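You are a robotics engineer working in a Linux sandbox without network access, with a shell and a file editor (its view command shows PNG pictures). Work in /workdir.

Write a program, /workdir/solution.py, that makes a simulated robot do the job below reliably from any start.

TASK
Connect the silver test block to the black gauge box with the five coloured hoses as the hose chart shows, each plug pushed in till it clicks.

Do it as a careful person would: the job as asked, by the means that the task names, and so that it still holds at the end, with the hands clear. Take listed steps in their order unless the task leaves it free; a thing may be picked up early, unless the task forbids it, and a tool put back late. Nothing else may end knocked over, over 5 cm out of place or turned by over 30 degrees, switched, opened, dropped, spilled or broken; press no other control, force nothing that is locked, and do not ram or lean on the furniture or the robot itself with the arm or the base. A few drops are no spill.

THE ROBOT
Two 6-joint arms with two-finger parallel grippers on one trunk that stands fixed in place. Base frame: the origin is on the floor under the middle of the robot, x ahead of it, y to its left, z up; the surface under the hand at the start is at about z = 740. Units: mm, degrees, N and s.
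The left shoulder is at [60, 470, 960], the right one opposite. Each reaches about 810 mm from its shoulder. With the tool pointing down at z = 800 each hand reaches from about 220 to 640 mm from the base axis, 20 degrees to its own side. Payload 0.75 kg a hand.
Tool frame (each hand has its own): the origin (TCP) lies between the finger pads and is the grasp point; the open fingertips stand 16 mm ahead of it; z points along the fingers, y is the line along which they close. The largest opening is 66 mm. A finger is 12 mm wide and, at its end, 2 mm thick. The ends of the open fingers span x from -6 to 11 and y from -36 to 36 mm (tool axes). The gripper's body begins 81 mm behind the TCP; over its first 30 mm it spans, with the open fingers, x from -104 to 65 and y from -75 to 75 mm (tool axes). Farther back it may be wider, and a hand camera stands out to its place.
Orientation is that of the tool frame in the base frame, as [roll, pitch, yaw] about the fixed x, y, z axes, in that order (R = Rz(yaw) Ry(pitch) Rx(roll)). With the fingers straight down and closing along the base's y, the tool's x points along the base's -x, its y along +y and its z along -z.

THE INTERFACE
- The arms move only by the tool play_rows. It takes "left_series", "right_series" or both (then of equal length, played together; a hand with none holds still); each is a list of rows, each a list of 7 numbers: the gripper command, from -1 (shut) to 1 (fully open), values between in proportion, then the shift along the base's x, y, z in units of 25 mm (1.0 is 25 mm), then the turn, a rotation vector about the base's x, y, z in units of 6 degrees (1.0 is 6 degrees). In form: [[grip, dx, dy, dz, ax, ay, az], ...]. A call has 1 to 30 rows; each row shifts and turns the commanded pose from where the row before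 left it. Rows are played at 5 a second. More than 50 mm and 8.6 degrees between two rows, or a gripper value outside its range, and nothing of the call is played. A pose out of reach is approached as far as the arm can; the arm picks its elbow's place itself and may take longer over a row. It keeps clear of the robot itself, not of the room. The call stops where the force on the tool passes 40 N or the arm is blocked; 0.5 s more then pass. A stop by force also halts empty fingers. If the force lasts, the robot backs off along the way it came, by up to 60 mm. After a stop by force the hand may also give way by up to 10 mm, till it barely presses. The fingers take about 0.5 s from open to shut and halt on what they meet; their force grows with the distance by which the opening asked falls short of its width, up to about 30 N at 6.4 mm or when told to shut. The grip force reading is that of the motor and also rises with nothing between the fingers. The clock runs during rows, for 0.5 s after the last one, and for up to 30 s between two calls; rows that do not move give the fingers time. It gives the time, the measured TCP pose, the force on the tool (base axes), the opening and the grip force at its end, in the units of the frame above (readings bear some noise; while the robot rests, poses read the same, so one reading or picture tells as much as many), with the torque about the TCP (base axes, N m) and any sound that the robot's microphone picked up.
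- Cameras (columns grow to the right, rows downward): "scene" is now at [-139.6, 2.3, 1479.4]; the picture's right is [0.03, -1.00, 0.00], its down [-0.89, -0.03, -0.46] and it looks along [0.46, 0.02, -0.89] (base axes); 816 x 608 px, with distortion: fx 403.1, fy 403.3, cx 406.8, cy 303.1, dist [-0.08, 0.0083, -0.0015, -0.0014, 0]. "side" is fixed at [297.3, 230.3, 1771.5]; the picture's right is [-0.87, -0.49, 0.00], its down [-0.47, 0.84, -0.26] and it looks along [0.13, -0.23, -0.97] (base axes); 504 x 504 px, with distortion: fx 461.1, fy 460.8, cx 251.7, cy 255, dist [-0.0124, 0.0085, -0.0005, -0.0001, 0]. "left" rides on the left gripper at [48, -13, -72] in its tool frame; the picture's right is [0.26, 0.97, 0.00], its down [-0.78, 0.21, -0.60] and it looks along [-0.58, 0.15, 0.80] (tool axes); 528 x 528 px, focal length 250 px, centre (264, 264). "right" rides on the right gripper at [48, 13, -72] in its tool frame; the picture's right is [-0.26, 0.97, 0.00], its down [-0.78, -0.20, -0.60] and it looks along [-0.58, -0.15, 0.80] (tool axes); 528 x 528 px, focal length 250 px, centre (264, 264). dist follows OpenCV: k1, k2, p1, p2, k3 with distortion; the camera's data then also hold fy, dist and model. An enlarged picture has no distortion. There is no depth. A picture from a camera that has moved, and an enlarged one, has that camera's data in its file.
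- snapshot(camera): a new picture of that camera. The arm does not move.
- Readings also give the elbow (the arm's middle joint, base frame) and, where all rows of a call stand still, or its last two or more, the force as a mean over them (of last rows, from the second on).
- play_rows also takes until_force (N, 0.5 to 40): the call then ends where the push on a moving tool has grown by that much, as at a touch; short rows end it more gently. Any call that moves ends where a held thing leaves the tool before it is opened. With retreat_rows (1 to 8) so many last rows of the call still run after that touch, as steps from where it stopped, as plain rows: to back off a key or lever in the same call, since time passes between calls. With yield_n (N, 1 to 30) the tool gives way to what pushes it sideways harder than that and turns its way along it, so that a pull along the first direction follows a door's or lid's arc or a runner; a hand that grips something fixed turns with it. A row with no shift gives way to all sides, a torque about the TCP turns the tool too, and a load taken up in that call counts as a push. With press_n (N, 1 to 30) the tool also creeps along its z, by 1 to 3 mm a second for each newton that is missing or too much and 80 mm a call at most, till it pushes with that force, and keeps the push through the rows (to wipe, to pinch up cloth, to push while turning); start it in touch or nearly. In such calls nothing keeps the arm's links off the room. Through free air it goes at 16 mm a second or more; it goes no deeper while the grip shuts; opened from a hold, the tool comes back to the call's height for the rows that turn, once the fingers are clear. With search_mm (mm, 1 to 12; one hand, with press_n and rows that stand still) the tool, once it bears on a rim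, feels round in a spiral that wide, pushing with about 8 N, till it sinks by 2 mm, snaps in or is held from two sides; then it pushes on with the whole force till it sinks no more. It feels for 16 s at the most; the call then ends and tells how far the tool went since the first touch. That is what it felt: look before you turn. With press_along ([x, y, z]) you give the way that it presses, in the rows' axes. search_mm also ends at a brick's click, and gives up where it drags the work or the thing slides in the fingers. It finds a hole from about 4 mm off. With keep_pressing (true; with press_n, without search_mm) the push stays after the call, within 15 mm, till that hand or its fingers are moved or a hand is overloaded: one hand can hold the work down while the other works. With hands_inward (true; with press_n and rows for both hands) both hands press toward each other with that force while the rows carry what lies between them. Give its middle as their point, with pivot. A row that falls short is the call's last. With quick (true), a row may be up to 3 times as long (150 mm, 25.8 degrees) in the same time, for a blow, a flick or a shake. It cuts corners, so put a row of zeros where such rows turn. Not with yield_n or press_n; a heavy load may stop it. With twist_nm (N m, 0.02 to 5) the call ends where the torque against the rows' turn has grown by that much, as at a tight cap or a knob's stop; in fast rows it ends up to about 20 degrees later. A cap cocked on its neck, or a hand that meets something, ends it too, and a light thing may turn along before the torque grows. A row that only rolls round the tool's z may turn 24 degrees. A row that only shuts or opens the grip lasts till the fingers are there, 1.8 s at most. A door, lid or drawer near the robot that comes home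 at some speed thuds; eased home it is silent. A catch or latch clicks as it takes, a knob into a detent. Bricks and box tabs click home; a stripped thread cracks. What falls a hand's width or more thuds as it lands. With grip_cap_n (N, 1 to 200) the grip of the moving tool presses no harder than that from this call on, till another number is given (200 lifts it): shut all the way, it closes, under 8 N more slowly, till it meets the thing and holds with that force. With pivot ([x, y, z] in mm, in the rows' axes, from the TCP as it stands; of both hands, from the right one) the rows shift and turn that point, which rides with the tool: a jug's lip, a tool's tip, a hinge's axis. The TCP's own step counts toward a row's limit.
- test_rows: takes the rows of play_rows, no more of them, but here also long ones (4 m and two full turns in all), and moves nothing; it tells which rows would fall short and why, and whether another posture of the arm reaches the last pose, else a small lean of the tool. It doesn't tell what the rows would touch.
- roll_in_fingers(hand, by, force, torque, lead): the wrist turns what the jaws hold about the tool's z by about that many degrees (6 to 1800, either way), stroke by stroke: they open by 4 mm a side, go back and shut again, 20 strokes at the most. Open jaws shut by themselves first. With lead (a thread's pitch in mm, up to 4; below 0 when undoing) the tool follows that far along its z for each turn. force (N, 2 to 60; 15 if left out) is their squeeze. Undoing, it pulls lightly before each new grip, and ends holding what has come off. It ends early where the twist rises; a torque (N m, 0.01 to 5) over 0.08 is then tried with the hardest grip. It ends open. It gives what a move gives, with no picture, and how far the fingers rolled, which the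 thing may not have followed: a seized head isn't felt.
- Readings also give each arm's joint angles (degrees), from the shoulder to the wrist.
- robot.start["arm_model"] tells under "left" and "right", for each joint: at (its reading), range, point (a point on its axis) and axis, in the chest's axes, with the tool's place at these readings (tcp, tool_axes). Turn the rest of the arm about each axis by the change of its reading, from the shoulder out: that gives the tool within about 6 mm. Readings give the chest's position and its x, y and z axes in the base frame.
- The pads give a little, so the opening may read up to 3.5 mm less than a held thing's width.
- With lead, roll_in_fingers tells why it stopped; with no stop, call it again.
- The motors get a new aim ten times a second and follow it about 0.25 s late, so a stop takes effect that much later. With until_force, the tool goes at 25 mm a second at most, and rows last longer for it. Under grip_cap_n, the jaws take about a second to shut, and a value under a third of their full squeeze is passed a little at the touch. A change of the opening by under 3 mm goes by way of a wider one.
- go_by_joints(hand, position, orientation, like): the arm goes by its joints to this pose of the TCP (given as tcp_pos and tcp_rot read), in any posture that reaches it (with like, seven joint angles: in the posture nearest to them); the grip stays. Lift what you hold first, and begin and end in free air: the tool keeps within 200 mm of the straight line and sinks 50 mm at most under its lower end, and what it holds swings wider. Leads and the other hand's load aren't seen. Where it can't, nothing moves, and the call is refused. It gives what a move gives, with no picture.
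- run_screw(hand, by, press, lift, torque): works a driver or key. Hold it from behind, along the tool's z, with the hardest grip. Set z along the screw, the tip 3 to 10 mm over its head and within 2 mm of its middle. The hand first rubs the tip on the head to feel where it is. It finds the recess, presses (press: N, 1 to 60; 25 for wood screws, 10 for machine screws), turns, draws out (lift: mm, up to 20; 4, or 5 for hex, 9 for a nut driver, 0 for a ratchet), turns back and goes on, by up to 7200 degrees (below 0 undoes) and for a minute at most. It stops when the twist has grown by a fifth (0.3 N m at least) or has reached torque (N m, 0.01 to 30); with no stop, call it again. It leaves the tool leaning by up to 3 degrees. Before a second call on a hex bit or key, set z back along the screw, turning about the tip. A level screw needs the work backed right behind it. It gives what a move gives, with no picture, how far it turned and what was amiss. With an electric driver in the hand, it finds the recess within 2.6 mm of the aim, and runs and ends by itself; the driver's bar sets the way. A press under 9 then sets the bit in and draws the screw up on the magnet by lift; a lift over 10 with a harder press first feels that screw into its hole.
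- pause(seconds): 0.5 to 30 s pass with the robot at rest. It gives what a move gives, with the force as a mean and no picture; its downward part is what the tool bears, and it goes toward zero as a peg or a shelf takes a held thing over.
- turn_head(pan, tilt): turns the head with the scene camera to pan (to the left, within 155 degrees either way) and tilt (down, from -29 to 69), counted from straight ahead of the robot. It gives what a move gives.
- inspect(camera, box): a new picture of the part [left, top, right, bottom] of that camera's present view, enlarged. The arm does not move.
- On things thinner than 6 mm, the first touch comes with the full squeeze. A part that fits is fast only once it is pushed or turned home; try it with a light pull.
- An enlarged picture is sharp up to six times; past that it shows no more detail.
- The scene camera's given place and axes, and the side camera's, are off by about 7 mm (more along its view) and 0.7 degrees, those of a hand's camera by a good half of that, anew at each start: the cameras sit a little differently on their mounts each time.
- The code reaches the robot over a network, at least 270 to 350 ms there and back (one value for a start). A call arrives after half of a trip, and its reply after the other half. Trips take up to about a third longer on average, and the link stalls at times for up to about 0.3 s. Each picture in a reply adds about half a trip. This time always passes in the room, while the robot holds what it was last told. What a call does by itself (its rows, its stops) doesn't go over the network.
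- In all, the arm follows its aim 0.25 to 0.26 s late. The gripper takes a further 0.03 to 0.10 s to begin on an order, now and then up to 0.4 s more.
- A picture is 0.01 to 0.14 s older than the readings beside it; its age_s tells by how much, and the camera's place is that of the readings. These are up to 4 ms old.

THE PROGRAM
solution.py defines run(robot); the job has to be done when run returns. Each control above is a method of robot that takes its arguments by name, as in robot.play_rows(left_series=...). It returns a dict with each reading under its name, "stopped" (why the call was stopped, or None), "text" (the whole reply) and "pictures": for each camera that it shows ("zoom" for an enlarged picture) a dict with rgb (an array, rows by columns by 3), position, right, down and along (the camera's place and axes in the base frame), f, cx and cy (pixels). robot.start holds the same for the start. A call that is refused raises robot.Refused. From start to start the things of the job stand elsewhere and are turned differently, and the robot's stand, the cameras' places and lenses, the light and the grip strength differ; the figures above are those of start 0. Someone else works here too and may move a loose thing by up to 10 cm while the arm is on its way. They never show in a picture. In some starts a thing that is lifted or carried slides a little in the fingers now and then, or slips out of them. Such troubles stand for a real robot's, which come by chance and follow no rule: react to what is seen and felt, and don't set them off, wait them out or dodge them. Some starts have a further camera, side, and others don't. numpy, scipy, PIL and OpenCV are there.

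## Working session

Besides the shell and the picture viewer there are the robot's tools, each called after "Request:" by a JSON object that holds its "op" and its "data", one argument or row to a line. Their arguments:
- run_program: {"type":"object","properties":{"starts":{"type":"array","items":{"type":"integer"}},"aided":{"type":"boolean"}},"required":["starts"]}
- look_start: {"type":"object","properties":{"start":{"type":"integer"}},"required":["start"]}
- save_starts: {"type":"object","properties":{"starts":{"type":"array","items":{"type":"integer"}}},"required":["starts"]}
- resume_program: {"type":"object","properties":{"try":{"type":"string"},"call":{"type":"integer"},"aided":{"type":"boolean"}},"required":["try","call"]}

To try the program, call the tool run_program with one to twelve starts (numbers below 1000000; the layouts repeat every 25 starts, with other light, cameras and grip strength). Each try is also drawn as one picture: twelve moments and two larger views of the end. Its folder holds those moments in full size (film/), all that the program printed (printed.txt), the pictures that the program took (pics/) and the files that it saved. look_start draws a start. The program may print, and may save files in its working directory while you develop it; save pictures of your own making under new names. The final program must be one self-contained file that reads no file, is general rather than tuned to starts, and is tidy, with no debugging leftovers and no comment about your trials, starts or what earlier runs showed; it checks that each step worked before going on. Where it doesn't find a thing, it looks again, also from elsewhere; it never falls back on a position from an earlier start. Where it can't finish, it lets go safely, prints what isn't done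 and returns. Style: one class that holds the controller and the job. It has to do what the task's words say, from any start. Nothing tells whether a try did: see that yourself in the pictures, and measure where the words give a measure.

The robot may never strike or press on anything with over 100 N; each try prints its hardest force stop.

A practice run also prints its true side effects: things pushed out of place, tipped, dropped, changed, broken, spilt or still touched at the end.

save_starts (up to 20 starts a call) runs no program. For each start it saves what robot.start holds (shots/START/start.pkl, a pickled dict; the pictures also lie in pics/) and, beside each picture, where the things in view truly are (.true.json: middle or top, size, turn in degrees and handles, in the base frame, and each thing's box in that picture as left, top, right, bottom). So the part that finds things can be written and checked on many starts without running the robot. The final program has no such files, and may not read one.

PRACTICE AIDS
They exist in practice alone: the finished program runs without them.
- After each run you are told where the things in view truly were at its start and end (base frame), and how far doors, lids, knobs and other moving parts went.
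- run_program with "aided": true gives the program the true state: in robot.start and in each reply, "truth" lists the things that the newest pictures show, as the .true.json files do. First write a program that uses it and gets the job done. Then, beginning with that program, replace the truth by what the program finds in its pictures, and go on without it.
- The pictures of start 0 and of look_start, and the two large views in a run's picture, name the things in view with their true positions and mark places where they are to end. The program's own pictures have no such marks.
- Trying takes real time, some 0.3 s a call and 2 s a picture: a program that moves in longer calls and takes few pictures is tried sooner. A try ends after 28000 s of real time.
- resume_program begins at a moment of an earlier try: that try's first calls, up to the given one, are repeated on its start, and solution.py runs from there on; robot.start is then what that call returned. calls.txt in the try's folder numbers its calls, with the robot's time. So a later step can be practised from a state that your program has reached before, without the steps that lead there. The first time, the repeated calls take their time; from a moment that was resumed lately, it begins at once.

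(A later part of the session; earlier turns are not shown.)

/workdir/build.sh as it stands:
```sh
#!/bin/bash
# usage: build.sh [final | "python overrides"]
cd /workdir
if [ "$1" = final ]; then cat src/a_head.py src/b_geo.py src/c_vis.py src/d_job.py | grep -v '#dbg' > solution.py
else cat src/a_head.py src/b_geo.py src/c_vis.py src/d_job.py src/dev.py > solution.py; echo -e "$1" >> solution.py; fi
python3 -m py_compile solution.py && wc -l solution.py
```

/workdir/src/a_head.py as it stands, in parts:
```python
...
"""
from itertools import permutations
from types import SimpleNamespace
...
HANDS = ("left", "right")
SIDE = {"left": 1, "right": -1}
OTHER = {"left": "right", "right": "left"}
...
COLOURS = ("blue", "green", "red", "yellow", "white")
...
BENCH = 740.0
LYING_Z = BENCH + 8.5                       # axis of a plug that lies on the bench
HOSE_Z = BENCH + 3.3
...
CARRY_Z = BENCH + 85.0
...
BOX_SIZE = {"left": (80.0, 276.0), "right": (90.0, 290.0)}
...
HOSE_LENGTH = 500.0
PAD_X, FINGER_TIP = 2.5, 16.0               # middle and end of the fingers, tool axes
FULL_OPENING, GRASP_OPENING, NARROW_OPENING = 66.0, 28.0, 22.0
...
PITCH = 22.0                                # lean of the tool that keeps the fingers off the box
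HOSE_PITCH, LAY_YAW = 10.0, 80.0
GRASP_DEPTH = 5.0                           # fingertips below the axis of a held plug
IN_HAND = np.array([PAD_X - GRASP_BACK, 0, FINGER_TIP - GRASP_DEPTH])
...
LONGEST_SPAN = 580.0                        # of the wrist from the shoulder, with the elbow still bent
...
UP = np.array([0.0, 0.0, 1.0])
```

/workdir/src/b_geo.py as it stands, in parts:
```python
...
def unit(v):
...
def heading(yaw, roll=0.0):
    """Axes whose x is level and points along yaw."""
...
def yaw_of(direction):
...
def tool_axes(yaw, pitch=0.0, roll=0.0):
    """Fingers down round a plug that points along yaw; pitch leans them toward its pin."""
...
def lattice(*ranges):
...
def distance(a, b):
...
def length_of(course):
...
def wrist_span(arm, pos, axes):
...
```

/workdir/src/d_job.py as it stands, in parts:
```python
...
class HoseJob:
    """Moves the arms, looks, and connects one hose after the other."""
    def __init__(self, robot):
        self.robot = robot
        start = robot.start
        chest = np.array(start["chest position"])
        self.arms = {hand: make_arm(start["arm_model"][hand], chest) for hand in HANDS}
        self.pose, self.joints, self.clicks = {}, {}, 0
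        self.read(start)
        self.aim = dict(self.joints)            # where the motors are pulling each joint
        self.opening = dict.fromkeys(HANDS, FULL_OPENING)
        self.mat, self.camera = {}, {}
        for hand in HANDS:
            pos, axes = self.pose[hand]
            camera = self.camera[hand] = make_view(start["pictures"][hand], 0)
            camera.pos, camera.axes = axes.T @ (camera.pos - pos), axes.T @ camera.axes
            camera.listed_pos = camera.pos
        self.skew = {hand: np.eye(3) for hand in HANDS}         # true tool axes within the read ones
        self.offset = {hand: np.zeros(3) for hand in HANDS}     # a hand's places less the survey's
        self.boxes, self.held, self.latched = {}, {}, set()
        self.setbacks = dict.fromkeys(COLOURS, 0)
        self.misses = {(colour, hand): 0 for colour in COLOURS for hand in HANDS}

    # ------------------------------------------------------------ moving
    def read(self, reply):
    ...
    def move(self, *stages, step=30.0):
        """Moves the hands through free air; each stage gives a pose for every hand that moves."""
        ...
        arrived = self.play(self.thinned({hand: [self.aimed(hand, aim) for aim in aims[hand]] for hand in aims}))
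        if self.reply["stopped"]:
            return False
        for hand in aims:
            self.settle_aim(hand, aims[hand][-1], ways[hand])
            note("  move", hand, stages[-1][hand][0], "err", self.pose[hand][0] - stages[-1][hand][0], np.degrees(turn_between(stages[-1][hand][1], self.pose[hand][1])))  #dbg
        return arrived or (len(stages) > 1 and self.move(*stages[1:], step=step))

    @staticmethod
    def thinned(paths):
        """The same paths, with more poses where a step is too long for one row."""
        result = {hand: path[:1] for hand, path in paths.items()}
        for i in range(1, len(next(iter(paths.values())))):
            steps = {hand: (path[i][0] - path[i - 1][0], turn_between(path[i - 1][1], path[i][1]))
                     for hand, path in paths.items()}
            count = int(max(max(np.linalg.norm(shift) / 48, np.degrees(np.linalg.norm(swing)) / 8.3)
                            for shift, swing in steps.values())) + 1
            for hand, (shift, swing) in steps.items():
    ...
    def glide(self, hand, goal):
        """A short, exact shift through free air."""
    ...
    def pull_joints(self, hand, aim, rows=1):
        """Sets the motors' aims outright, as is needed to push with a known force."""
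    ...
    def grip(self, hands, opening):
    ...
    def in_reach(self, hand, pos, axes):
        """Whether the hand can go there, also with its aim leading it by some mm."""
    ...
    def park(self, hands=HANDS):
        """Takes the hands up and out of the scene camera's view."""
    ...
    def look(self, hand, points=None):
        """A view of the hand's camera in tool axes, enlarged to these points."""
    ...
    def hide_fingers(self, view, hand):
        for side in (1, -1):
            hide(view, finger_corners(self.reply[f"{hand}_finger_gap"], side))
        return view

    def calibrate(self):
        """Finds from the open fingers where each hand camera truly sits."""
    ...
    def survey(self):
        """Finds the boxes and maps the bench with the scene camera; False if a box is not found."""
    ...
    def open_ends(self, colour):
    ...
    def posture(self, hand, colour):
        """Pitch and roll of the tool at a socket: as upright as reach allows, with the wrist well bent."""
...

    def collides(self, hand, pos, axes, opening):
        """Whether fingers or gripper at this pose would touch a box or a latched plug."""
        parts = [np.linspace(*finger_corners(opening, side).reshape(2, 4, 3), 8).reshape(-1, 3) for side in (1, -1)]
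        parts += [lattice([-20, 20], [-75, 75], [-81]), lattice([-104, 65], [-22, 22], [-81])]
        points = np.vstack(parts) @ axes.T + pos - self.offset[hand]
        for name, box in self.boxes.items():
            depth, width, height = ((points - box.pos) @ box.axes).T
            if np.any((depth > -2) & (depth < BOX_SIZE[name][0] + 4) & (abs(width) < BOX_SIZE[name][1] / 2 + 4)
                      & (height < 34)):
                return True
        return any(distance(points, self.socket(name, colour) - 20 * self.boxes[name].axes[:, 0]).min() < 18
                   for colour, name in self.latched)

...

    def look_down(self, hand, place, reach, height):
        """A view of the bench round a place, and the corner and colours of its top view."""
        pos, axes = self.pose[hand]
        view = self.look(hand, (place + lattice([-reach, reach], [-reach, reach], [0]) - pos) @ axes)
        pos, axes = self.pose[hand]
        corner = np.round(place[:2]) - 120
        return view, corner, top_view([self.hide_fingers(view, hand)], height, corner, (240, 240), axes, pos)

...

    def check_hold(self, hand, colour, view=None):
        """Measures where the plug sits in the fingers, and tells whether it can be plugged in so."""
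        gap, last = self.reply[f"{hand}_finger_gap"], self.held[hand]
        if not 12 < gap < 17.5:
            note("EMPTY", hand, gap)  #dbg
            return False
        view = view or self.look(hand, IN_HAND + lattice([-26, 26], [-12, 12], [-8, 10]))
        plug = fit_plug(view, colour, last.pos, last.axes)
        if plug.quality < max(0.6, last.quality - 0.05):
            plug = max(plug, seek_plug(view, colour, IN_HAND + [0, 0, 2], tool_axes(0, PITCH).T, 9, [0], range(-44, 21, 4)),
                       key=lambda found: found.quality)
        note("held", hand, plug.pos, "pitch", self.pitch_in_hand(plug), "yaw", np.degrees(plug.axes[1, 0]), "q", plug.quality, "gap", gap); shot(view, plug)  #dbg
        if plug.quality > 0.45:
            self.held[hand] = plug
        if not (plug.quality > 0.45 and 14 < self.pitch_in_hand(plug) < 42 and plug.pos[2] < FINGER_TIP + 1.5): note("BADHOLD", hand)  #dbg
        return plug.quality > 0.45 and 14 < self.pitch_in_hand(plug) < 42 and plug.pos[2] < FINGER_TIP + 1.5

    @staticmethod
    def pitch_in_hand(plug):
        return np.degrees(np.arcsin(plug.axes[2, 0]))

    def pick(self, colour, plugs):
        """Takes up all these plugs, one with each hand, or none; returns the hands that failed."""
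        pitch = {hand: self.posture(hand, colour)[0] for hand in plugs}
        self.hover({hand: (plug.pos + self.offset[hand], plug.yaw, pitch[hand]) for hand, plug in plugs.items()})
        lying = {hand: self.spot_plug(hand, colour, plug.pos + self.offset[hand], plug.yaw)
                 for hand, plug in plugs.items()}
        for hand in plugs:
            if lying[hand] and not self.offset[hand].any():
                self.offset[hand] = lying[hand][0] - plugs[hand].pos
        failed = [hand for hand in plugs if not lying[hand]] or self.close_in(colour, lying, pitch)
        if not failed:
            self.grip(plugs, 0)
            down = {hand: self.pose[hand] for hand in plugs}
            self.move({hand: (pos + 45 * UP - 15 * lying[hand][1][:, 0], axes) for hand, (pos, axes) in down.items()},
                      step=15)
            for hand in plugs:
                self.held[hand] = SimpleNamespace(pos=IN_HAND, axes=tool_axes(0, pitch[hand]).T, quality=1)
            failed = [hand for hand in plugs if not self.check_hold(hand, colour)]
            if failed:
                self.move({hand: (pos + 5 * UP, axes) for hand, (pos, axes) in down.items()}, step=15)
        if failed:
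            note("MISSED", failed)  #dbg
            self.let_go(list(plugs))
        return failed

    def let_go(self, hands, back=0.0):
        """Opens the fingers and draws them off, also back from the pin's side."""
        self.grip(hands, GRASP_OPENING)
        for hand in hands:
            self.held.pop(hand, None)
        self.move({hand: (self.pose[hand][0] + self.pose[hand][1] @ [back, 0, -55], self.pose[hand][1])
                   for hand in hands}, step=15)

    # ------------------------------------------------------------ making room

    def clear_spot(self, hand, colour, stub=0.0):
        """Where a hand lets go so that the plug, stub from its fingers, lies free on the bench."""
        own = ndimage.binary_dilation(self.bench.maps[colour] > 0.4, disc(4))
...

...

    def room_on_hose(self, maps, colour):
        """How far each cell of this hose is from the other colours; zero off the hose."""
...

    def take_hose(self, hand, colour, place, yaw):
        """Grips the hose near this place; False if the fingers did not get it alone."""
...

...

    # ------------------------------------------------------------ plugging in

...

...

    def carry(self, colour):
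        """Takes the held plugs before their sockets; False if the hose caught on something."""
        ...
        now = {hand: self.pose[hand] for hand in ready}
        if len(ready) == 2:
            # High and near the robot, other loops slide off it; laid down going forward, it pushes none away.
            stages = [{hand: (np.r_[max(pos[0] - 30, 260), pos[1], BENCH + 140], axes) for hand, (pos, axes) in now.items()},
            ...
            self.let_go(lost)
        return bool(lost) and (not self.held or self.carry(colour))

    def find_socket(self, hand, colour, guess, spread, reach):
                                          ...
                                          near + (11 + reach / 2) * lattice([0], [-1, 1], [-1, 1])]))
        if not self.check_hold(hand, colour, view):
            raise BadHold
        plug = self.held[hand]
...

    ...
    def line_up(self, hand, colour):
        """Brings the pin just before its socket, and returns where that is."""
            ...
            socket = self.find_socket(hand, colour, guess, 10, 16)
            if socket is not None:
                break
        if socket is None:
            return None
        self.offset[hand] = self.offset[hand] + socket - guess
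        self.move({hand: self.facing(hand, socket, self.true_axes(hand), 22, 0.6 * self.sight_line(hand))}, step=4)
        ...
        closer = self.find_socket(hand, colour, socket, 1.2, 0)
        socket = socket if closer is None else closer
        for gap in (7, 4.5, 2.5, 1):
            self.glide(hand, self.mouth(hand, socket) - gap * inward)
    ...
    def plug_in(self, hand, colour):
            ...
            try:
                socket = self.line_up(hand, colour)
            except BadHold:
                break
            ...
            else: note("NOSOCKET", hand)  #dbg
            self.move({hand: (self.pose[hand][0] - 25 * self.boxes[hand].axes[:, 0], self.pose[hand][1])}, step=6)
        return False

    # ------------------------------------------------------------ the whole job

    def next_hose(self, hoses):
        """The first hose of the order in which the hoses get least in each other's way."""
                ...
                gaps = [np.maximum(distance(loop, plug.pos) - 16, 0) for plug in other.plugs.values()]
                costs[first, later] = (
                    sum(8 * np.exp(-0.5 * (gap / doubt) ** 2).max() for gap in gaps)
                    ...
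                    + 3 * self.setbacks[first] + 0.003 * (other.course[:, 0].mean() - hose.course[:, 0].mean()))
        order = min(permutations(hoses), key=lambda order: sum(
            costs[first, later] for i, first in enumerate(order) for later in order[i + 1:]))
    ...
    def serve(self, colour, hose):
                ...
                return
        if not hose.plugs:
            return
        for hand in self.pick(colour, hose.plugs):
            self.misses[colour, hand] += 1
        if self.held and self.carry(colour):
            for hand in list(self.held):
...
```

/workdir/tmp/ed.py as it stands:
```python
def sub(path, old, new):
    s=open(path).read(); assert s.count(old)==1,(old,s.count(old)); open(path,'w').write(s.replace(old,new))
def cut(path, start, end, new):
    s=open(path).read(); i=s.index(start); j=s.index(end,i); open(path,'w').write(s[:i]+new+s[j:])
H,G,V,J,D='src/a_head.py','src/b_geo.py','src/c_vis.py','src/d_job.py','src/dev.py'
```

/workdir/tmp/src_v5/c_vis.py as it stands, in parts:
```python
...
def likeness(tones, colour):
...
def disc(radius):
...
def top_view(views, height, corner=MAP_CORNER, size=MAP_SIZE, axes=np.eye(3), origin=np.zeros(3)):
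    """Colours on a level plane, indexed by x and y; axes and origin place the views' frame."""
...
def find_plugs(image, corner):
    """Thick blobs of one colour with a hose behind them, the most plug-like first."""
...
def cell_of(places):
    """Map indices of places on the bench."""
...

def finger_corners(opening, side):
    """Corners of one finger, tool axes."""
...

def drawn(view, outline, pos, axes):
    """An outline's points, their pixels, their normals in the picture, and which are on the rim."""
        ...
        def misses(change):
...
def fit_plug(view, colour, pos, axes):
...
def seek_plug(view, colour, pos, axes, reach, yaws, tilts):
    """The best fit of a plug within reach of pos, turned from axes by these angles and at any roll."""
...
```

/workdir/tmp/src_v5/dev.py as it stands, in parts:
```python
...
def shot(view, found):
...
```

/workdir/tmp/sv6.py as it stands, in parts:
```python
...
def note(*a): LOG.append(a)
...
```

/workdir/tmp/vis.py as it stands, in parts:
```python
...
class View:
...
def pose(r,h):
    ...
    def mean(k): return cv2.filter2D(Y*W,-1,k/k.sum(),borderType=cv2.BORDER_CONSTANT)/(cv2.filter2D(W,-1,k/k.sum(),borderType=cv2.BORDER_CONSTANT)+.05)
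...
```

```bash
cd /workdir && python3 - <<'E'
exec(open('tmp/ed.py').read())
cut(V,'def finger_corners','def drawn','''def finger_points(opening, side):
    """Points all over one finger, tool axes."""
    return np.array([[x, side * y, FINGER_TIP - up] for up in range(0, 71, 7)
                     for x in np.linspace(-3.5 - 0.38 * up, 8.5 + 0.21 * up, 3)
                     for y in (opening / 2 + 0.2 + 0.05 * up, opening / 2 + 2.5 + 0.4 * up)])


def hand_points(opening):
    """Points of both fingers and of the gripper's body, tool axes."""
    return np.vstack([finger_points(opening, 1), finger_points(opening, -1),
                      lattice([-20, 20], [-75, 75], [-81]), lattice([-104, 65], [-22, 22], [-81])])


''')
sub(J,'finger_corners(self.reply','finger_points(self.reply')
cut(J,'    def collides(','    def look_down(','''    def collides(self, points, latched):
        """Whether any of these surveyed places is in a box or in one of these plugs."""
        for hand, box in self.boxes.items():
            depth, width, height = ((points - box.pos) @ box.axes).T
            if np.any((depth > -2) & (depth < BOX_SIZE[hand][0] + 4) & (abs(width) < BOX_SIZE[hand][1] / 2 + 4)
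                      & (height < 34)):
                return True
        return any(np.all(abs((points - self.socket(hand, colour)) @ self.boxes[hand].axes) < [42, 11, 12], 1).any()
                   for colour, hand in latched)

    def grasps(self, hand, place, direction, pitch, latched):
        """Shift, axes and opening of the clear grasps of a surveyed plug or hose, the most upright first."""
        pitch = pitch + np.clip(np.degrees(np.arcsin(direction[2])), -10, 10)
        for twist, lean in lattice([0, -10, 10], [0, 8, 14, 20, 26, 32, -8, -14, -19, -24, -30]):
            axes = tool_axes(yaw_of(direction) + twist, pitch, lean * np.sign(direction[1]))
            if wrist_span(self.arms[hand], place + self.offset[hand] - axes @ IN_HAND, axes) > LONGEST_SPAN - 5:
                continue
            for opening in (GRASP_OPENING, NARROW_OPENING)[int(abs(lean) > 15):]:
                points = place + (hand_points(opening) - IN_HAND) @ axes.T
                lift = UP * max(0, BENCH - points[:, 2].min())
                if not self.collides(points + lift, latched):
                    yield lift - axes @ IN_HAND, axes, opening
                    break

    def grasp_pose(self, hand, place, seen, direction, pitch):
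        """The first clear grasp in reach of what the survey has at place and the hand has seen; or None."""
        for shift, axes, opening in self.grasps(hand, place, direction, pitch, self.latched):
            if self.in_reach(hand, seen + shift, axes):
                note("  grasp", hand, axes[:, 2], opening)  #dbg
                return SimpleNamespace(pos=seen + shift, axes=axes, opening=opening)
        return None

    def hover(self, places):
        """Takes hands, with their fingers apart, above surveyed places given with a yaw and a pitch."""
        self.opening.update(dict.fromkeys(places, GRASP_OPENING))
        above = {hand: (np.maximum(pos + self.offset[hand] - 15 * heading(yaw)[:, 0], [260, -np.inf, LYING_Z + 75]),
                        tool_axes(yaw, pitch)) for hand, (pos, yaw, pitch) in places.items()}
        return self.move({hand: (pos + 60 * UP, axes) for hand, (pos, axes) in above.items()}, above)

''')
cut(J,'    def look_down(','    def check_hold(','''    def look_down(self, hand, place, reach):
        """A view of the bench round a place, and the corner and colours of its top view."""
        pos, axes = self.pose[hand]
        view = self.look(hand, (place + lattice([-reach, reach], [-reach, reach], [0]) - pos) @ axes)
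        pos, axes = self.pose[hand]
        corner = np.round(place[:2]) - 120
        return view, corner, top_view([self.hide_fingers(view, hand)], place[2], corner, (240, 240), axes, pos)

    def spot_plug(self, hand, colour, surveyed):
        """The surveyed plug as the hand above it sees it; or None."""
        guess, way = surveyed.pos + self.offset[hand], heading(surveyed.yaw)[:, 0]
        view, corner, tones = self.look_down(hand, guess, 55)
        plugs = [plug for plug in find_plugs(likeness(tones, colour), corner) if distance(plug.pos, guess) < 55]
        note("spot", hand, [(p.pos[:2] - guess[:2], p.yaw, round(p.score, 2), round(p.hose, 2)) for p in plugs])  #dbg
        for plug in plugs[:2]:
            yaws = [plug.yaw, plug.yaw + 180] + [surveyed.yaw] * int(abs(heading(plug.yaw)[:, 0] @ way) < 0.98)
            found = max((self.measure_plug(hand, colour, view, np.r_[plug.pos[:2], guess[2]], yaw) for yaw in yaws),
                        key=lambda found: found.quality + 0.03 * found.axes[:, 0] @ way)
            if found.quality > 0.45:
                return found
        return None

    def measure_plug(self, hand, colour, view, guess, yaw):
        """Fits a lying plug whose place is known to within some mm."""
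        pos, axes = self.pose[hand]
        found = seek_plug(view, colour, (guess - pos) @ axes, axes.T @ heading(yaw), 8, range(-10, 11, 5), [-6, 0, 6])
        note("lying", hand, pos + axes @ found.pos, pos + axes @ found.pos - guess, "yaw", yaw_of(axes @ found.axes[:, 0]), "rel", found.pos, self.pitch_in_hand(found), "q", found.quality); shot(view, found)  #dbg
        return SimpleNamespace(pos=pos + axes @ found.pos, axes=axes @ found.axes, quality=found.quality)

    def close_in(self, colour, plugs, lying, pitch):
        """Brings the open fingers round the plugs, looking on the way; returns the hands that failed."""
        hands, off = list(plugs), {}
        for height in (22, 0, 0, 0):
            goals = {hand: self.grasp_pose(hand, plugs[hand].pos, lying[hand].pos, lying[hand].axes[:, 0], pitch[hand])
                     for hand in hands}
            if not all(goals.values()):
                return [hand for hand in hands if not goals[hand]]
            self.opening.update({hand: goal.opening if height == 0 else GRASP_OPENING for hand, goal in goals.items()})
            self.move({hand: (goal.pos - height * goal.axes[:, 2], goal.axes) for hand, goal in goals.items()},
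                      step=12 if height else 6)
            for hand, goal in goals.items():
                last = lying[hand]
                view = self.look_down(hand, last.pos, 26)[0]
                lying[hand] = self.measure_plug(hand, colour, view, last.pos, yaw_of(last.axes[:, 0]))
                if lying[hand].quality < 0.42:
                    return [hand]
                pos, axes = self.pose[hand]
                blocked = UP * np.clip(pos[2] - goal.pos[2], 0, 5)
                off[hand] = abs((goal.pos + blocked + lying[hand].pos - last.pos - pos) @ axes)
            hands = [hand for hand in hands if np.any(off[hand] > [3, 3, 2.5])]
            if not hands:
                break
        return [hand for hand in hands if off[hand].max() > 5]

''')
cut(J,'    def check_hold(','    @staticmethod\n    def pitch_in_hand','''    def check_hold(self, hand, colour, view=None):
        """Measures where the plug sits in the fingers, and tells whether it can be plugged in so."""
        gap, last = self.reply[f"{hand}_finger_gap"], self.held[hand]
        last.firm = False
        if not 12 < gap < 17.5:
            note("EMPTY", hand, gap)  #dbg
            return False
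        view = view or self.look(hand, IN_HAND + lattice([-26, 26], [-12, 12], [-8, 10]))
        plug = fit_plug(view, colour, last.pos, last.axes)
        if plug.quality < max(0.6, last.quality - 0.05):
            sought = seek_plug(view, colour, IN_HAND + [0, 0, 2], tool_axes(0, PITCH).T, 9, [0], range(-44, 21, 4))
            plug = max(plug, sought, key=lambda found: found.quality)
        note("held", hand, plug.pos, "pitch", self.pitch_in_hand(plug), "yaw", np.degrees(plug.axes[1, 0]), "q", plug.quality, "gap", gap); shot(view, plug)  #dbg
        if plug.quality > 0.45:
            plug.firm = 14 < self.pitch_in_hand(plug) < 42 and plug.pos[2] < FINGER_TIP + 1.5
            self.held[hand] = plug
        if not self.held[hand].firm: note("BADHOLD", hand)  #dbg
        return self.held[hand].firm

''')
cut(J,'    def pick(','    def let_go(','''    def pick(self, colour, plugs):
        """Takes up all these plugs, one with each hand, or none; returns the hands that failed."""
        pitch = {hand: self.posture(hand, colour)[0] for hand in plugs}
        lying, askew = {}, list(plugs)
        for _ in range(2):
            if askew:
                self.hover({hand: (plugs[hand].pos, plugs[hand].yaw, pitch[hand]) for hand in askew})
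            lying.update({hand: self.spot_plug(hand, colour, plugs[hand]) for hand in askew})
            askew = [hand for hand in askew if lying[hand] and lying[hand].axes[:, 0] @ heading(plugs[hand].yaw)[:, 0] < 0.8]
            for hand in askew:
                plugs[hand].yaw = yaw_of(lying[hand].axes[:, 0])
        failed = [hand for hand in plugs if not lying[hand]] or askew or self.close_in(colour, plugs, lying, pitch)
        if not failed:
            self.shut(list(plugs))
            down = {hand: self.pose[hand] for hand in plugs}
            self.move({hand: (pos + 45 * UP - 15 * lying[hand].axes[:, 0], axes) for hand, (pos, axes) in down.items()},
                      step=15)
            for hand in plugs:
                self.held[hand] = SimpleNamespace(pos=IN_HAND, axes=tool_axes(0, pitch[hand]).T, quality=1)
            failed = [hand for hand in plugs if not self.check_hold(hand, colour)]
            if failed:
                self.move({hand: (pos + 5 * UP, axes) for hand, (pos, axes) in down.items()}, step=15)
        if failed:
            note("MISSED", failed)  #dbg
            for hand in failed:
                self.misses[colour, hand] += 1
            self.let_go(list(plugs))
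        return not failed

    def shut(self, hands):
        """Takes any push off the fingertips, and shuts them."""
        for hand in hands:
            self.pull_joints(hand, self.joints[hand])
        self.grip(hands, 0)

''')
sub(J,'''or none; returns the hands that failed."""
        pitch =''','''or none; False if none."""
        pitch =''')
cut(J,'    def clear_spot(','    def room_on_hose(','''    def clear_spot(self, hand, colour, stub):
        """Place and yaw at which a hand lets go so that the plug, stub from its fingers, lies free and in reach."""
        own = ndimage.binary_dilation(self.bench.maps[colour] > 0.4, disc(4))
        room = ndimage.distance_transform_edt(self.bench.bare | own)
        spots = lattice(range(280, 521, 10), SIDE[hand] * np.arange(-20, 360, 10), [LYING_Z])
        other, choices = OTHER[hand], []
        for yaw in SIDE[hand] * np.array(LAY_YAWS):
            way = heading(yaw)[:, 0]
            score = np.min([np.minimum(room[cell_of(spots + k * way)], 40) for k in (-20, 0, 20, 35)], 0)
            score = score - 0.05 * distance(spots, [340, 200 * SIDE[hand]]) + 0.1 * abs(yaw)
            score -= np.maximum(0, wrist_span(self.arms[hand], spots, tool_axes(yaw, PITCH)) - (LONGEST_SPAN - 45))
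            score -= np.maximum(0, 270 - (spots - stub * way)[:, 0])
            if other in self.held or (colour, other) in self.latched:
                anchor = self.pose[other][0] if other in self.held else self.socket(other, colour)
                score -= np.maximum(0, distance(spots - stub * way, anchor) + stub - (HOSE_LENGTH - 60))
            choices.append((score.max(), spots[score.argmax()] - stub * way + self.offset[hand] * [1, 1, 0], yaw))
        return max(choices, key=lambda choice: choice[0])[1:]

    def lay_down(self, hand, colour, stub=0.0):
        """Puts the plug or hose that the hand holds on a clear spot of the bench."""
        if self.reply[f"{hand}_finger_gap"] > 1.5:
            pitch = np.clip(self.pitch_in_hand(self.held[hand]), -10, 30) if hand in self.held else HOSE_PITCH
            spot, yaw = self.clear_spot(hand, colour, stub)
            note("LAY", hand, spot, yaw, stub)  #dbg
            start, axes = self.pose[hand][0], tool_axes(yaw, pitch)
            lifted = start + 40 * unit((spot - start) * [1, 1, 0]) + UP * max(0, BENCH + 100 - start[2])
            if self.move({hand: (lifted, self.pose[hand][1])}, {hand: (spot + 90 * UP, axes)}, step=20):
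                self.move({hand: (spot + 14 * UP, axes)}, step=15)
            else:
                self.move({hand: (np.r_[self.pose[hand][0][:2], CARRY_Z], self.pose[hand][1])}, step=15)
        self.let_go([hand])

''')
sub(H,'HOSE_PITCH, LAY_YAW = 10.0, 80.0','HOSE_PITCH = 10.0\nLAY_YAWS = (80, 50, 20)                     # outward from straight ahead, of a plug that is put down')
cut(J,'    def take_hose(','    # ------------------------------------------------------------ plugging in','''    def spot_hose(self, hand, colour, guess, direction):
        """Place and direction of a free part of the hose near guess, from a hand above it; or None."""
        _, corner, tones = self.look_down(hand, guess, 45)
        room = self.room_on_hose({other: likeness(tones, other) for other in COLOURS}, colour)
        cells = np.argwhere(room > 0)
        if len(cells) < 50:
            return None
        best = cells[np.argmax(room[tuple(cells.T)] - 0.4 * distance(cells + corner, guess))]
        near = cells[distance(cells, best) < 12]
        along = np.r_[np.linalg.svd(near - near.mean(0), full_matrices=False)[2][0], 0]
        note("take", hand, near.mean(0) + corner - guess[:2], yaw_of(along), room[tuple(best)])  #dbg
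        return np.r_[near.mean(0) + corner, guess[2]], along * np.sign(along @ direction)

    def touch_down(self, hand):
        """Lowers the fingertips by short steps till they meet the bench."""
        for _ in range(10):
            start = self.pose[hand][0]
            self.glide(hand, start - 2.5 * UP)
            if start[2] - self.pose[hand][0][2] < 1.2:
                return

    def take_hose(self, hand, colour, place, direction):
        """Grips the hose near this surveyed place; False if the fingers did not get it alone."""
        self.hover({hand: (place, yaw_of(direction), HOSE_PITCH)})
        seen = place + self.offset[hand], direction
        for height in (30, 7):
            seen = self.spot_hose(hand, colour, *seen)
            goal = seen and self.grasp_pose(hand, place, *seen, HOSE_PITCH)
            if not goal:
                return False
            self.opening[hand] = NARROW_OPENING
            self.move({hand: (goal.pos + height * UP, goal.axes)}, step=12)
        self.touch_down(hand)
        self.grip([hand], 12)
        self.touch_down(hand)
        self.shut([hand])
        note("took", self.reply[f"{hand}_finger_gap"], self.reply[f"{hand}_ft_force"], self.pose[hand][0] - goal.pos)  #dbg
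        return 2 < self.reply[f"{hand}_finger_gap"] < 9

    def fetch(self, hand, colour, course):
        """Draws a plug that cannot be gripped into the open by its hose; False if no part of it is free."""
        course = course if hand == "left" else course[::-1]
        unseen = max(0, HOSE_LENGTH + 25 * len(self.open_ends(colour)) - length_of(course))
        room = self.room_on_hose(self.bench.maps, colour)[cell_of(course)]
        stubs = np.r_[0, np.cumsum(distance(course[1:], course[:-1]))] + unseen
        usable = [i for i in range(5, len(course) - 5, 4) if stubs[i] > 45 and room[i] > 8 and course[i][0] > 225]
        wanted = 25 * (self.fumbles[colour, hand] % 4)
        for i in sorted(usable, key=lambda i: abs(stubs[i] - 2 * wanted) - 8 * room[i])[:16]:
            place, direction = np.r_[course[i], HOSE_Z], np.r_[unit(course[i - 5] - course[i + 5]), 0]
            if self.grasp_pose(hand, place, place + self.offset[hand], direction, HOSE_PITCH):
                note("FETCH", hand, colour, course[i], stubs[i], room[i])  #dbg
                if self.take_hose(hand, colour, place, direction):
                    self.lay_down(hand, colour, min(stubs[i], 300))
                    self.misses[colour, hand] = 0
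                else:
                    note("FUMBLED")  #dbg
                    self.let_go([hand])
                    self.fumbles[colour, hand] += 1
                return True
        return False

''')
sub(J,'''        wanted = 25 * (self.fumbles[colour, hand] % 4)
        for i in sorted(usable, key=lambda i: abs(stubs[i] - 2 * wanted) - 8 * room[i])[:16]:''','''        wanted = 45 + 35 * (self.fumbles[colour, hand] % 4)
        for i in sorted(usable, key=lambda i: abs(stubs[i] - wanted) - 8 * room[i])[:16]:''')
sub(J,'''        self.misses = {(colour, hand): 0 for colour in COLOURS for hand in HANDS}
''','''        self.misses, self.fumbles = Counter(), Counter()        # failed grasps of each plug, and of its hose
''')
sub(J,'self.setbacks = dict.fromkeys(COLOURS, 0)','self.setbacks = Counter()')
sub(H,'from itertools','from collections import Counter\nfrom itertools')
sub(J,'''        if not self.check_hold(hand, colour, view):
            raise BadHold''','''        if not self.check_hold(hand, colour, view):
            return None''')
sub(J,'''            if socket is not None:
                break
        if socket is None:
            return None
        self.offset''','''            if socket is not None or not self.held[hand].firm:
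                break
        if socket is None:
            return None
        self.offset''')
sub(J,'''        socket = socket if closer is None else closer
''','''        if not self.held[hand].firm:
            return None
        socket = socket if closer is None else closer
''')
cut(J,'''            try:
                socket = self.line_up''','''            if socket is not None:
                seated''','''            socket = self.line_up(hand, colour)
''')
sub(J,'''self.pose[hand][1])}, step=6)
        return False
''','''self.pose[hand][1])}, step=6)
            if not self.held[hand].firm:
                break
        return False
''')
sub(J,'''        if not hose.plugs:
            return
        for hand in self.pick(colour, hose.plugs):
            self.misses[colour, hand] += 1
        if self.held and self.carry(colour):''','''        if hose.plugs and self.pick(colour, hose.plugs) and self.carry(colour, hose):''')
sub(J,'''    def carry(self, colour):''','''    def carry(self, colour, hose):''')
sub(J,'''        if len(ready) == 2:
            # High''','''        if len(ready) == 2 and not any(self.open_ends(other) for other in hose.under):
            # High''')
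sub(J,'''(not self.held or self.carry(colour))''','''(not self.held or self.carry(colour, hose))''')
cut(J,'''                costs[first, later] = (''','''        order = min(''','''                blocked = sum(self.graspable(hand, plug, self.latched) and not self.graspable(
                    hand, plug, self.latched | {(first, end) for end in HANDS}) for hand, plug in other.plugs.items())
                costs[first, later] = (
                    sum(8 * np.exp(-0.5 * (gap / doubt) ** 2).max() for gap in gaps) + 20 * blocked
                    + sum(10 * (later in plug.under) for plug in hose.plugs.values()) + 9 * (later in hose.under)
                    + 3 * self.setbacks[first] + 0.003 * (other.course[:, 0].mean() - hose.course[:, 0].mean()))
''')
sub(J,'''    def next_hose(self, hoses):''','''    def graspable(self, hand, plug, latched):
        return any(self.grasps(hand, plug.pos, heading(plug.yaw)[:, 0], PITCH, latched))

    def next_hose(self, hoses):''')
E
./build.sh "ROUNDS=9"; cat tmp/sv6.py; cat tmp/k.py; cat tmp/sv2.py tmp/sv3.py
```

```text
1400 solution.py
exec(open('tmp/sv3.py').read())
exec(open('src/d_job.py').read())
LOG=[]
def note(*a): LOG.append(a)
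st=pickle.load(open('shots/0/start.pkl','rb'))
def job_of(f):
    V,b=cached(f); j=HoseJob.__new__(HoseJob); j.boxes=b; j.bench=map_bench(V,b); T=top_view(V,SOCKET_Z)
    j.arms={h:make_arm(st['arm_model'][h],np.array(st['chest position'])) for h in HANDS}
    j.offset={h:np.zeros(3) for h in HANDS}; j.setbacks=dict.fromkeys(COLOURS,0); j.held={}
    j.latched={(c,h) for c in COLOURS for h in HANDS if j.in_socket(T,c,h)}
    return j,V
if __name__=='__main__':
  for f in sorted(glob.glob('tmp/sc/'+sys.argv[1]))[int(sys.argv[2])::int(sys.argv[3])]:
    j,V=job_of(f); H={c:j.find_hose(c) for c in COLOURS if j.open_ends(c)}; H={c:h for c,h in H.items() if h}
    if not H: continue
    j.next_hose(H); line=f[11:-4]
    for c,h in H.items():
        line+=f' | {c[0]}{length_of(h.course):.0f}'+''.join('<'+u[0] for u in h.under if u in H)+''.join(f' {e[0].upper()}'+('?' if e not in h.plugs else ''.join('<'+u[0] for u in h.plugs[e].under)) for e in j.open_ends(c) if e not in h.plugs or h.plugs[e].under)
    print(line,' => ',''.join(c[0] for c in LOG[-1][1]),'%.1f'%sum(LOG[-1][2]),flush=True)
import sys,glob,pickle,time
def note(*a): pass
def keep(*a): pass
for f in ('a_head','b_geo','c_vis'): exec(open(f'src/{f}.py').read())
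np.set_printoptions(precision=2,suppress=True,linewidth=200)
cv2.setNumThreads(1)
def cases(pat):
    out=[]
    for d in sorted(glob.glob(f'runs/{pat}')):
        Z=sorted(glob.glob(d+'/pics/*_zoom.png'),key=lambda p:int(p.split('/')[-1].split('_')[0]))
        try: K=pickle.load(open(d+'/kept.pkl','rb'))
        except Exception: continue
        for n,t,gaps,mats,pos,axes,f,centre,hid,args in K:
            hand='left' if pos[1]<0 else 'right'
            if n>=len(Z): continue
            out.append(SimpleNamespace(run=d[5:],t=t,file=Z[n],hand=hand,gap=gaps[hand],mat=mats[hand],pos=pos,axes=axes,f=f,centre=centre,hid=hid,args=args,colour=args[0],held=gaps[hand]<20))
    return out
def view_of(c):
    rgb=cv2.imread(c.file)[:,:,::-1].astype(np.float32)
    v=SimpleNamespace(rgb=rgb,tones=log_colours(rgb)-c.mat,clear=np.ones(rgb.shape[:2],np.float32),pos=c.pos,axes=c.axes,f=c.f,centre=c.centre)
    if c.hid:
        for s in (1,-1): hide(v,finger_corners(c.gap,s))
    return v
def overlay(v,found,txt='',size=380,base=None):
    im=np.clip(255*(v.rgb/255)**0.7,0,255).astype('uint8') if base is None else base
    im=np.ascontiguousarray(im)
    c=project(v,found.pos); r=22*v.f/((found.pos-v.pos)@v.axes[:,2]); s=size/(2*r)
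    M=np.array([[s,0,size/2-s*c[0]],[0,s,size/2-s*c[1]]]); im=cv2.warpAffine(im,M,(size,size),flags=cv2.INTER_LINEAR)
    for u,w in zip(project(v,found.points@found.axes.T+found.pos),found.support):
        cv2.circle(im,tuple(np.round((M@np.r_[u,1])*8).astype(int).tolist()),7,(255,0,255) if w>0.25 else (0,255,255),-1,cv2.LINE_AA,3)
    cv2.putText(im,txt,(2,12),0,0.42,(255,255,0)); return im[:,:,::-1]
def grid(ims,cols):
    while len(ims)%cols: ims.append(np.zeros_like(ims[0]))
    cv2.imwrite('tmp/a.png',np.vstack([np.hstack(ims[i:i+cols]) for i in range(0,len(ims),cols)]))
def pitch(f): return np.degrees(np.arcsin(f.axes[2,0]))
# cache all surveys of runs: tones top view + boxes
exec(open('tmp/sv.py').read().split("if __name__")[0])
import os
os.makedirs('tmp/sc',exist_ok=True)
for d in sorted(glob.glob(f'runs/{sys.argv[1]}_start*'))[int(sys.argv[2])::2]:
    run=d[5:]; mat=None
    for t,P in surveys(run):
        P=[load(p) for p in P]
        if len(P)<2: continue
        if mat is None: mat=mat_colour(P[1])
        V=[make_view(p,mat) for p in P]
        boxes={h:find_box(V,h) for h in HANDS}
        for v in V: v.rgb=v.rgb.astype('uint8'); v.tones=v.tones.astype('float16'); v.clear=None
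        pickle.dump((V,boxes),open(f'tmp/sc/{run}_{t:04.0f}.pkl','wb'))
exec(open('tmp/k.py').read())
def cached(f):
    V,boxes=pickle.load(open(f,'rb'))
    for v in V: v.rgb=v.rgb.astype('float32'); v.tones=v.tones.astype('float32'); v.clear=np.ones(v.rgb.shape[:2],np.float32)
    return V,boxes
```

```bash
cd /workdir && sed -i 's/finger_corners/finger_points/' tmp/k.py && cat > tmp/exp1.py <<'E'
def _run(self):
    self.calibrate(); self.park(); self.survey()
    out = []
    for back, up in ((45, 85), (70, 70)):
        self.move({h: (b.pos - back * b.axes[:, 0] + up * UP, tool_axes(yaw_of(b.axes[:, 0]), PITCH)) for h, b in self.boxes.items()})
        for h in HANDS:
            v = self.hide_fingers(self.look(h), h)
            out.append((h, v.rgb.astype('uint8'), v.clear > 0.5, v.pos, v.axes, v.f, v.centre, self.mat[h], self.pose[h], self.boxes[h].pos, self.boxes[h].axes))
    pickle.dump(out, open('rows.pkl', 'wb'))
HoseJob.run = _run
E
./build.sh "$(cat tmp/exp1.py)"
```

```text
1409 solution.py
```

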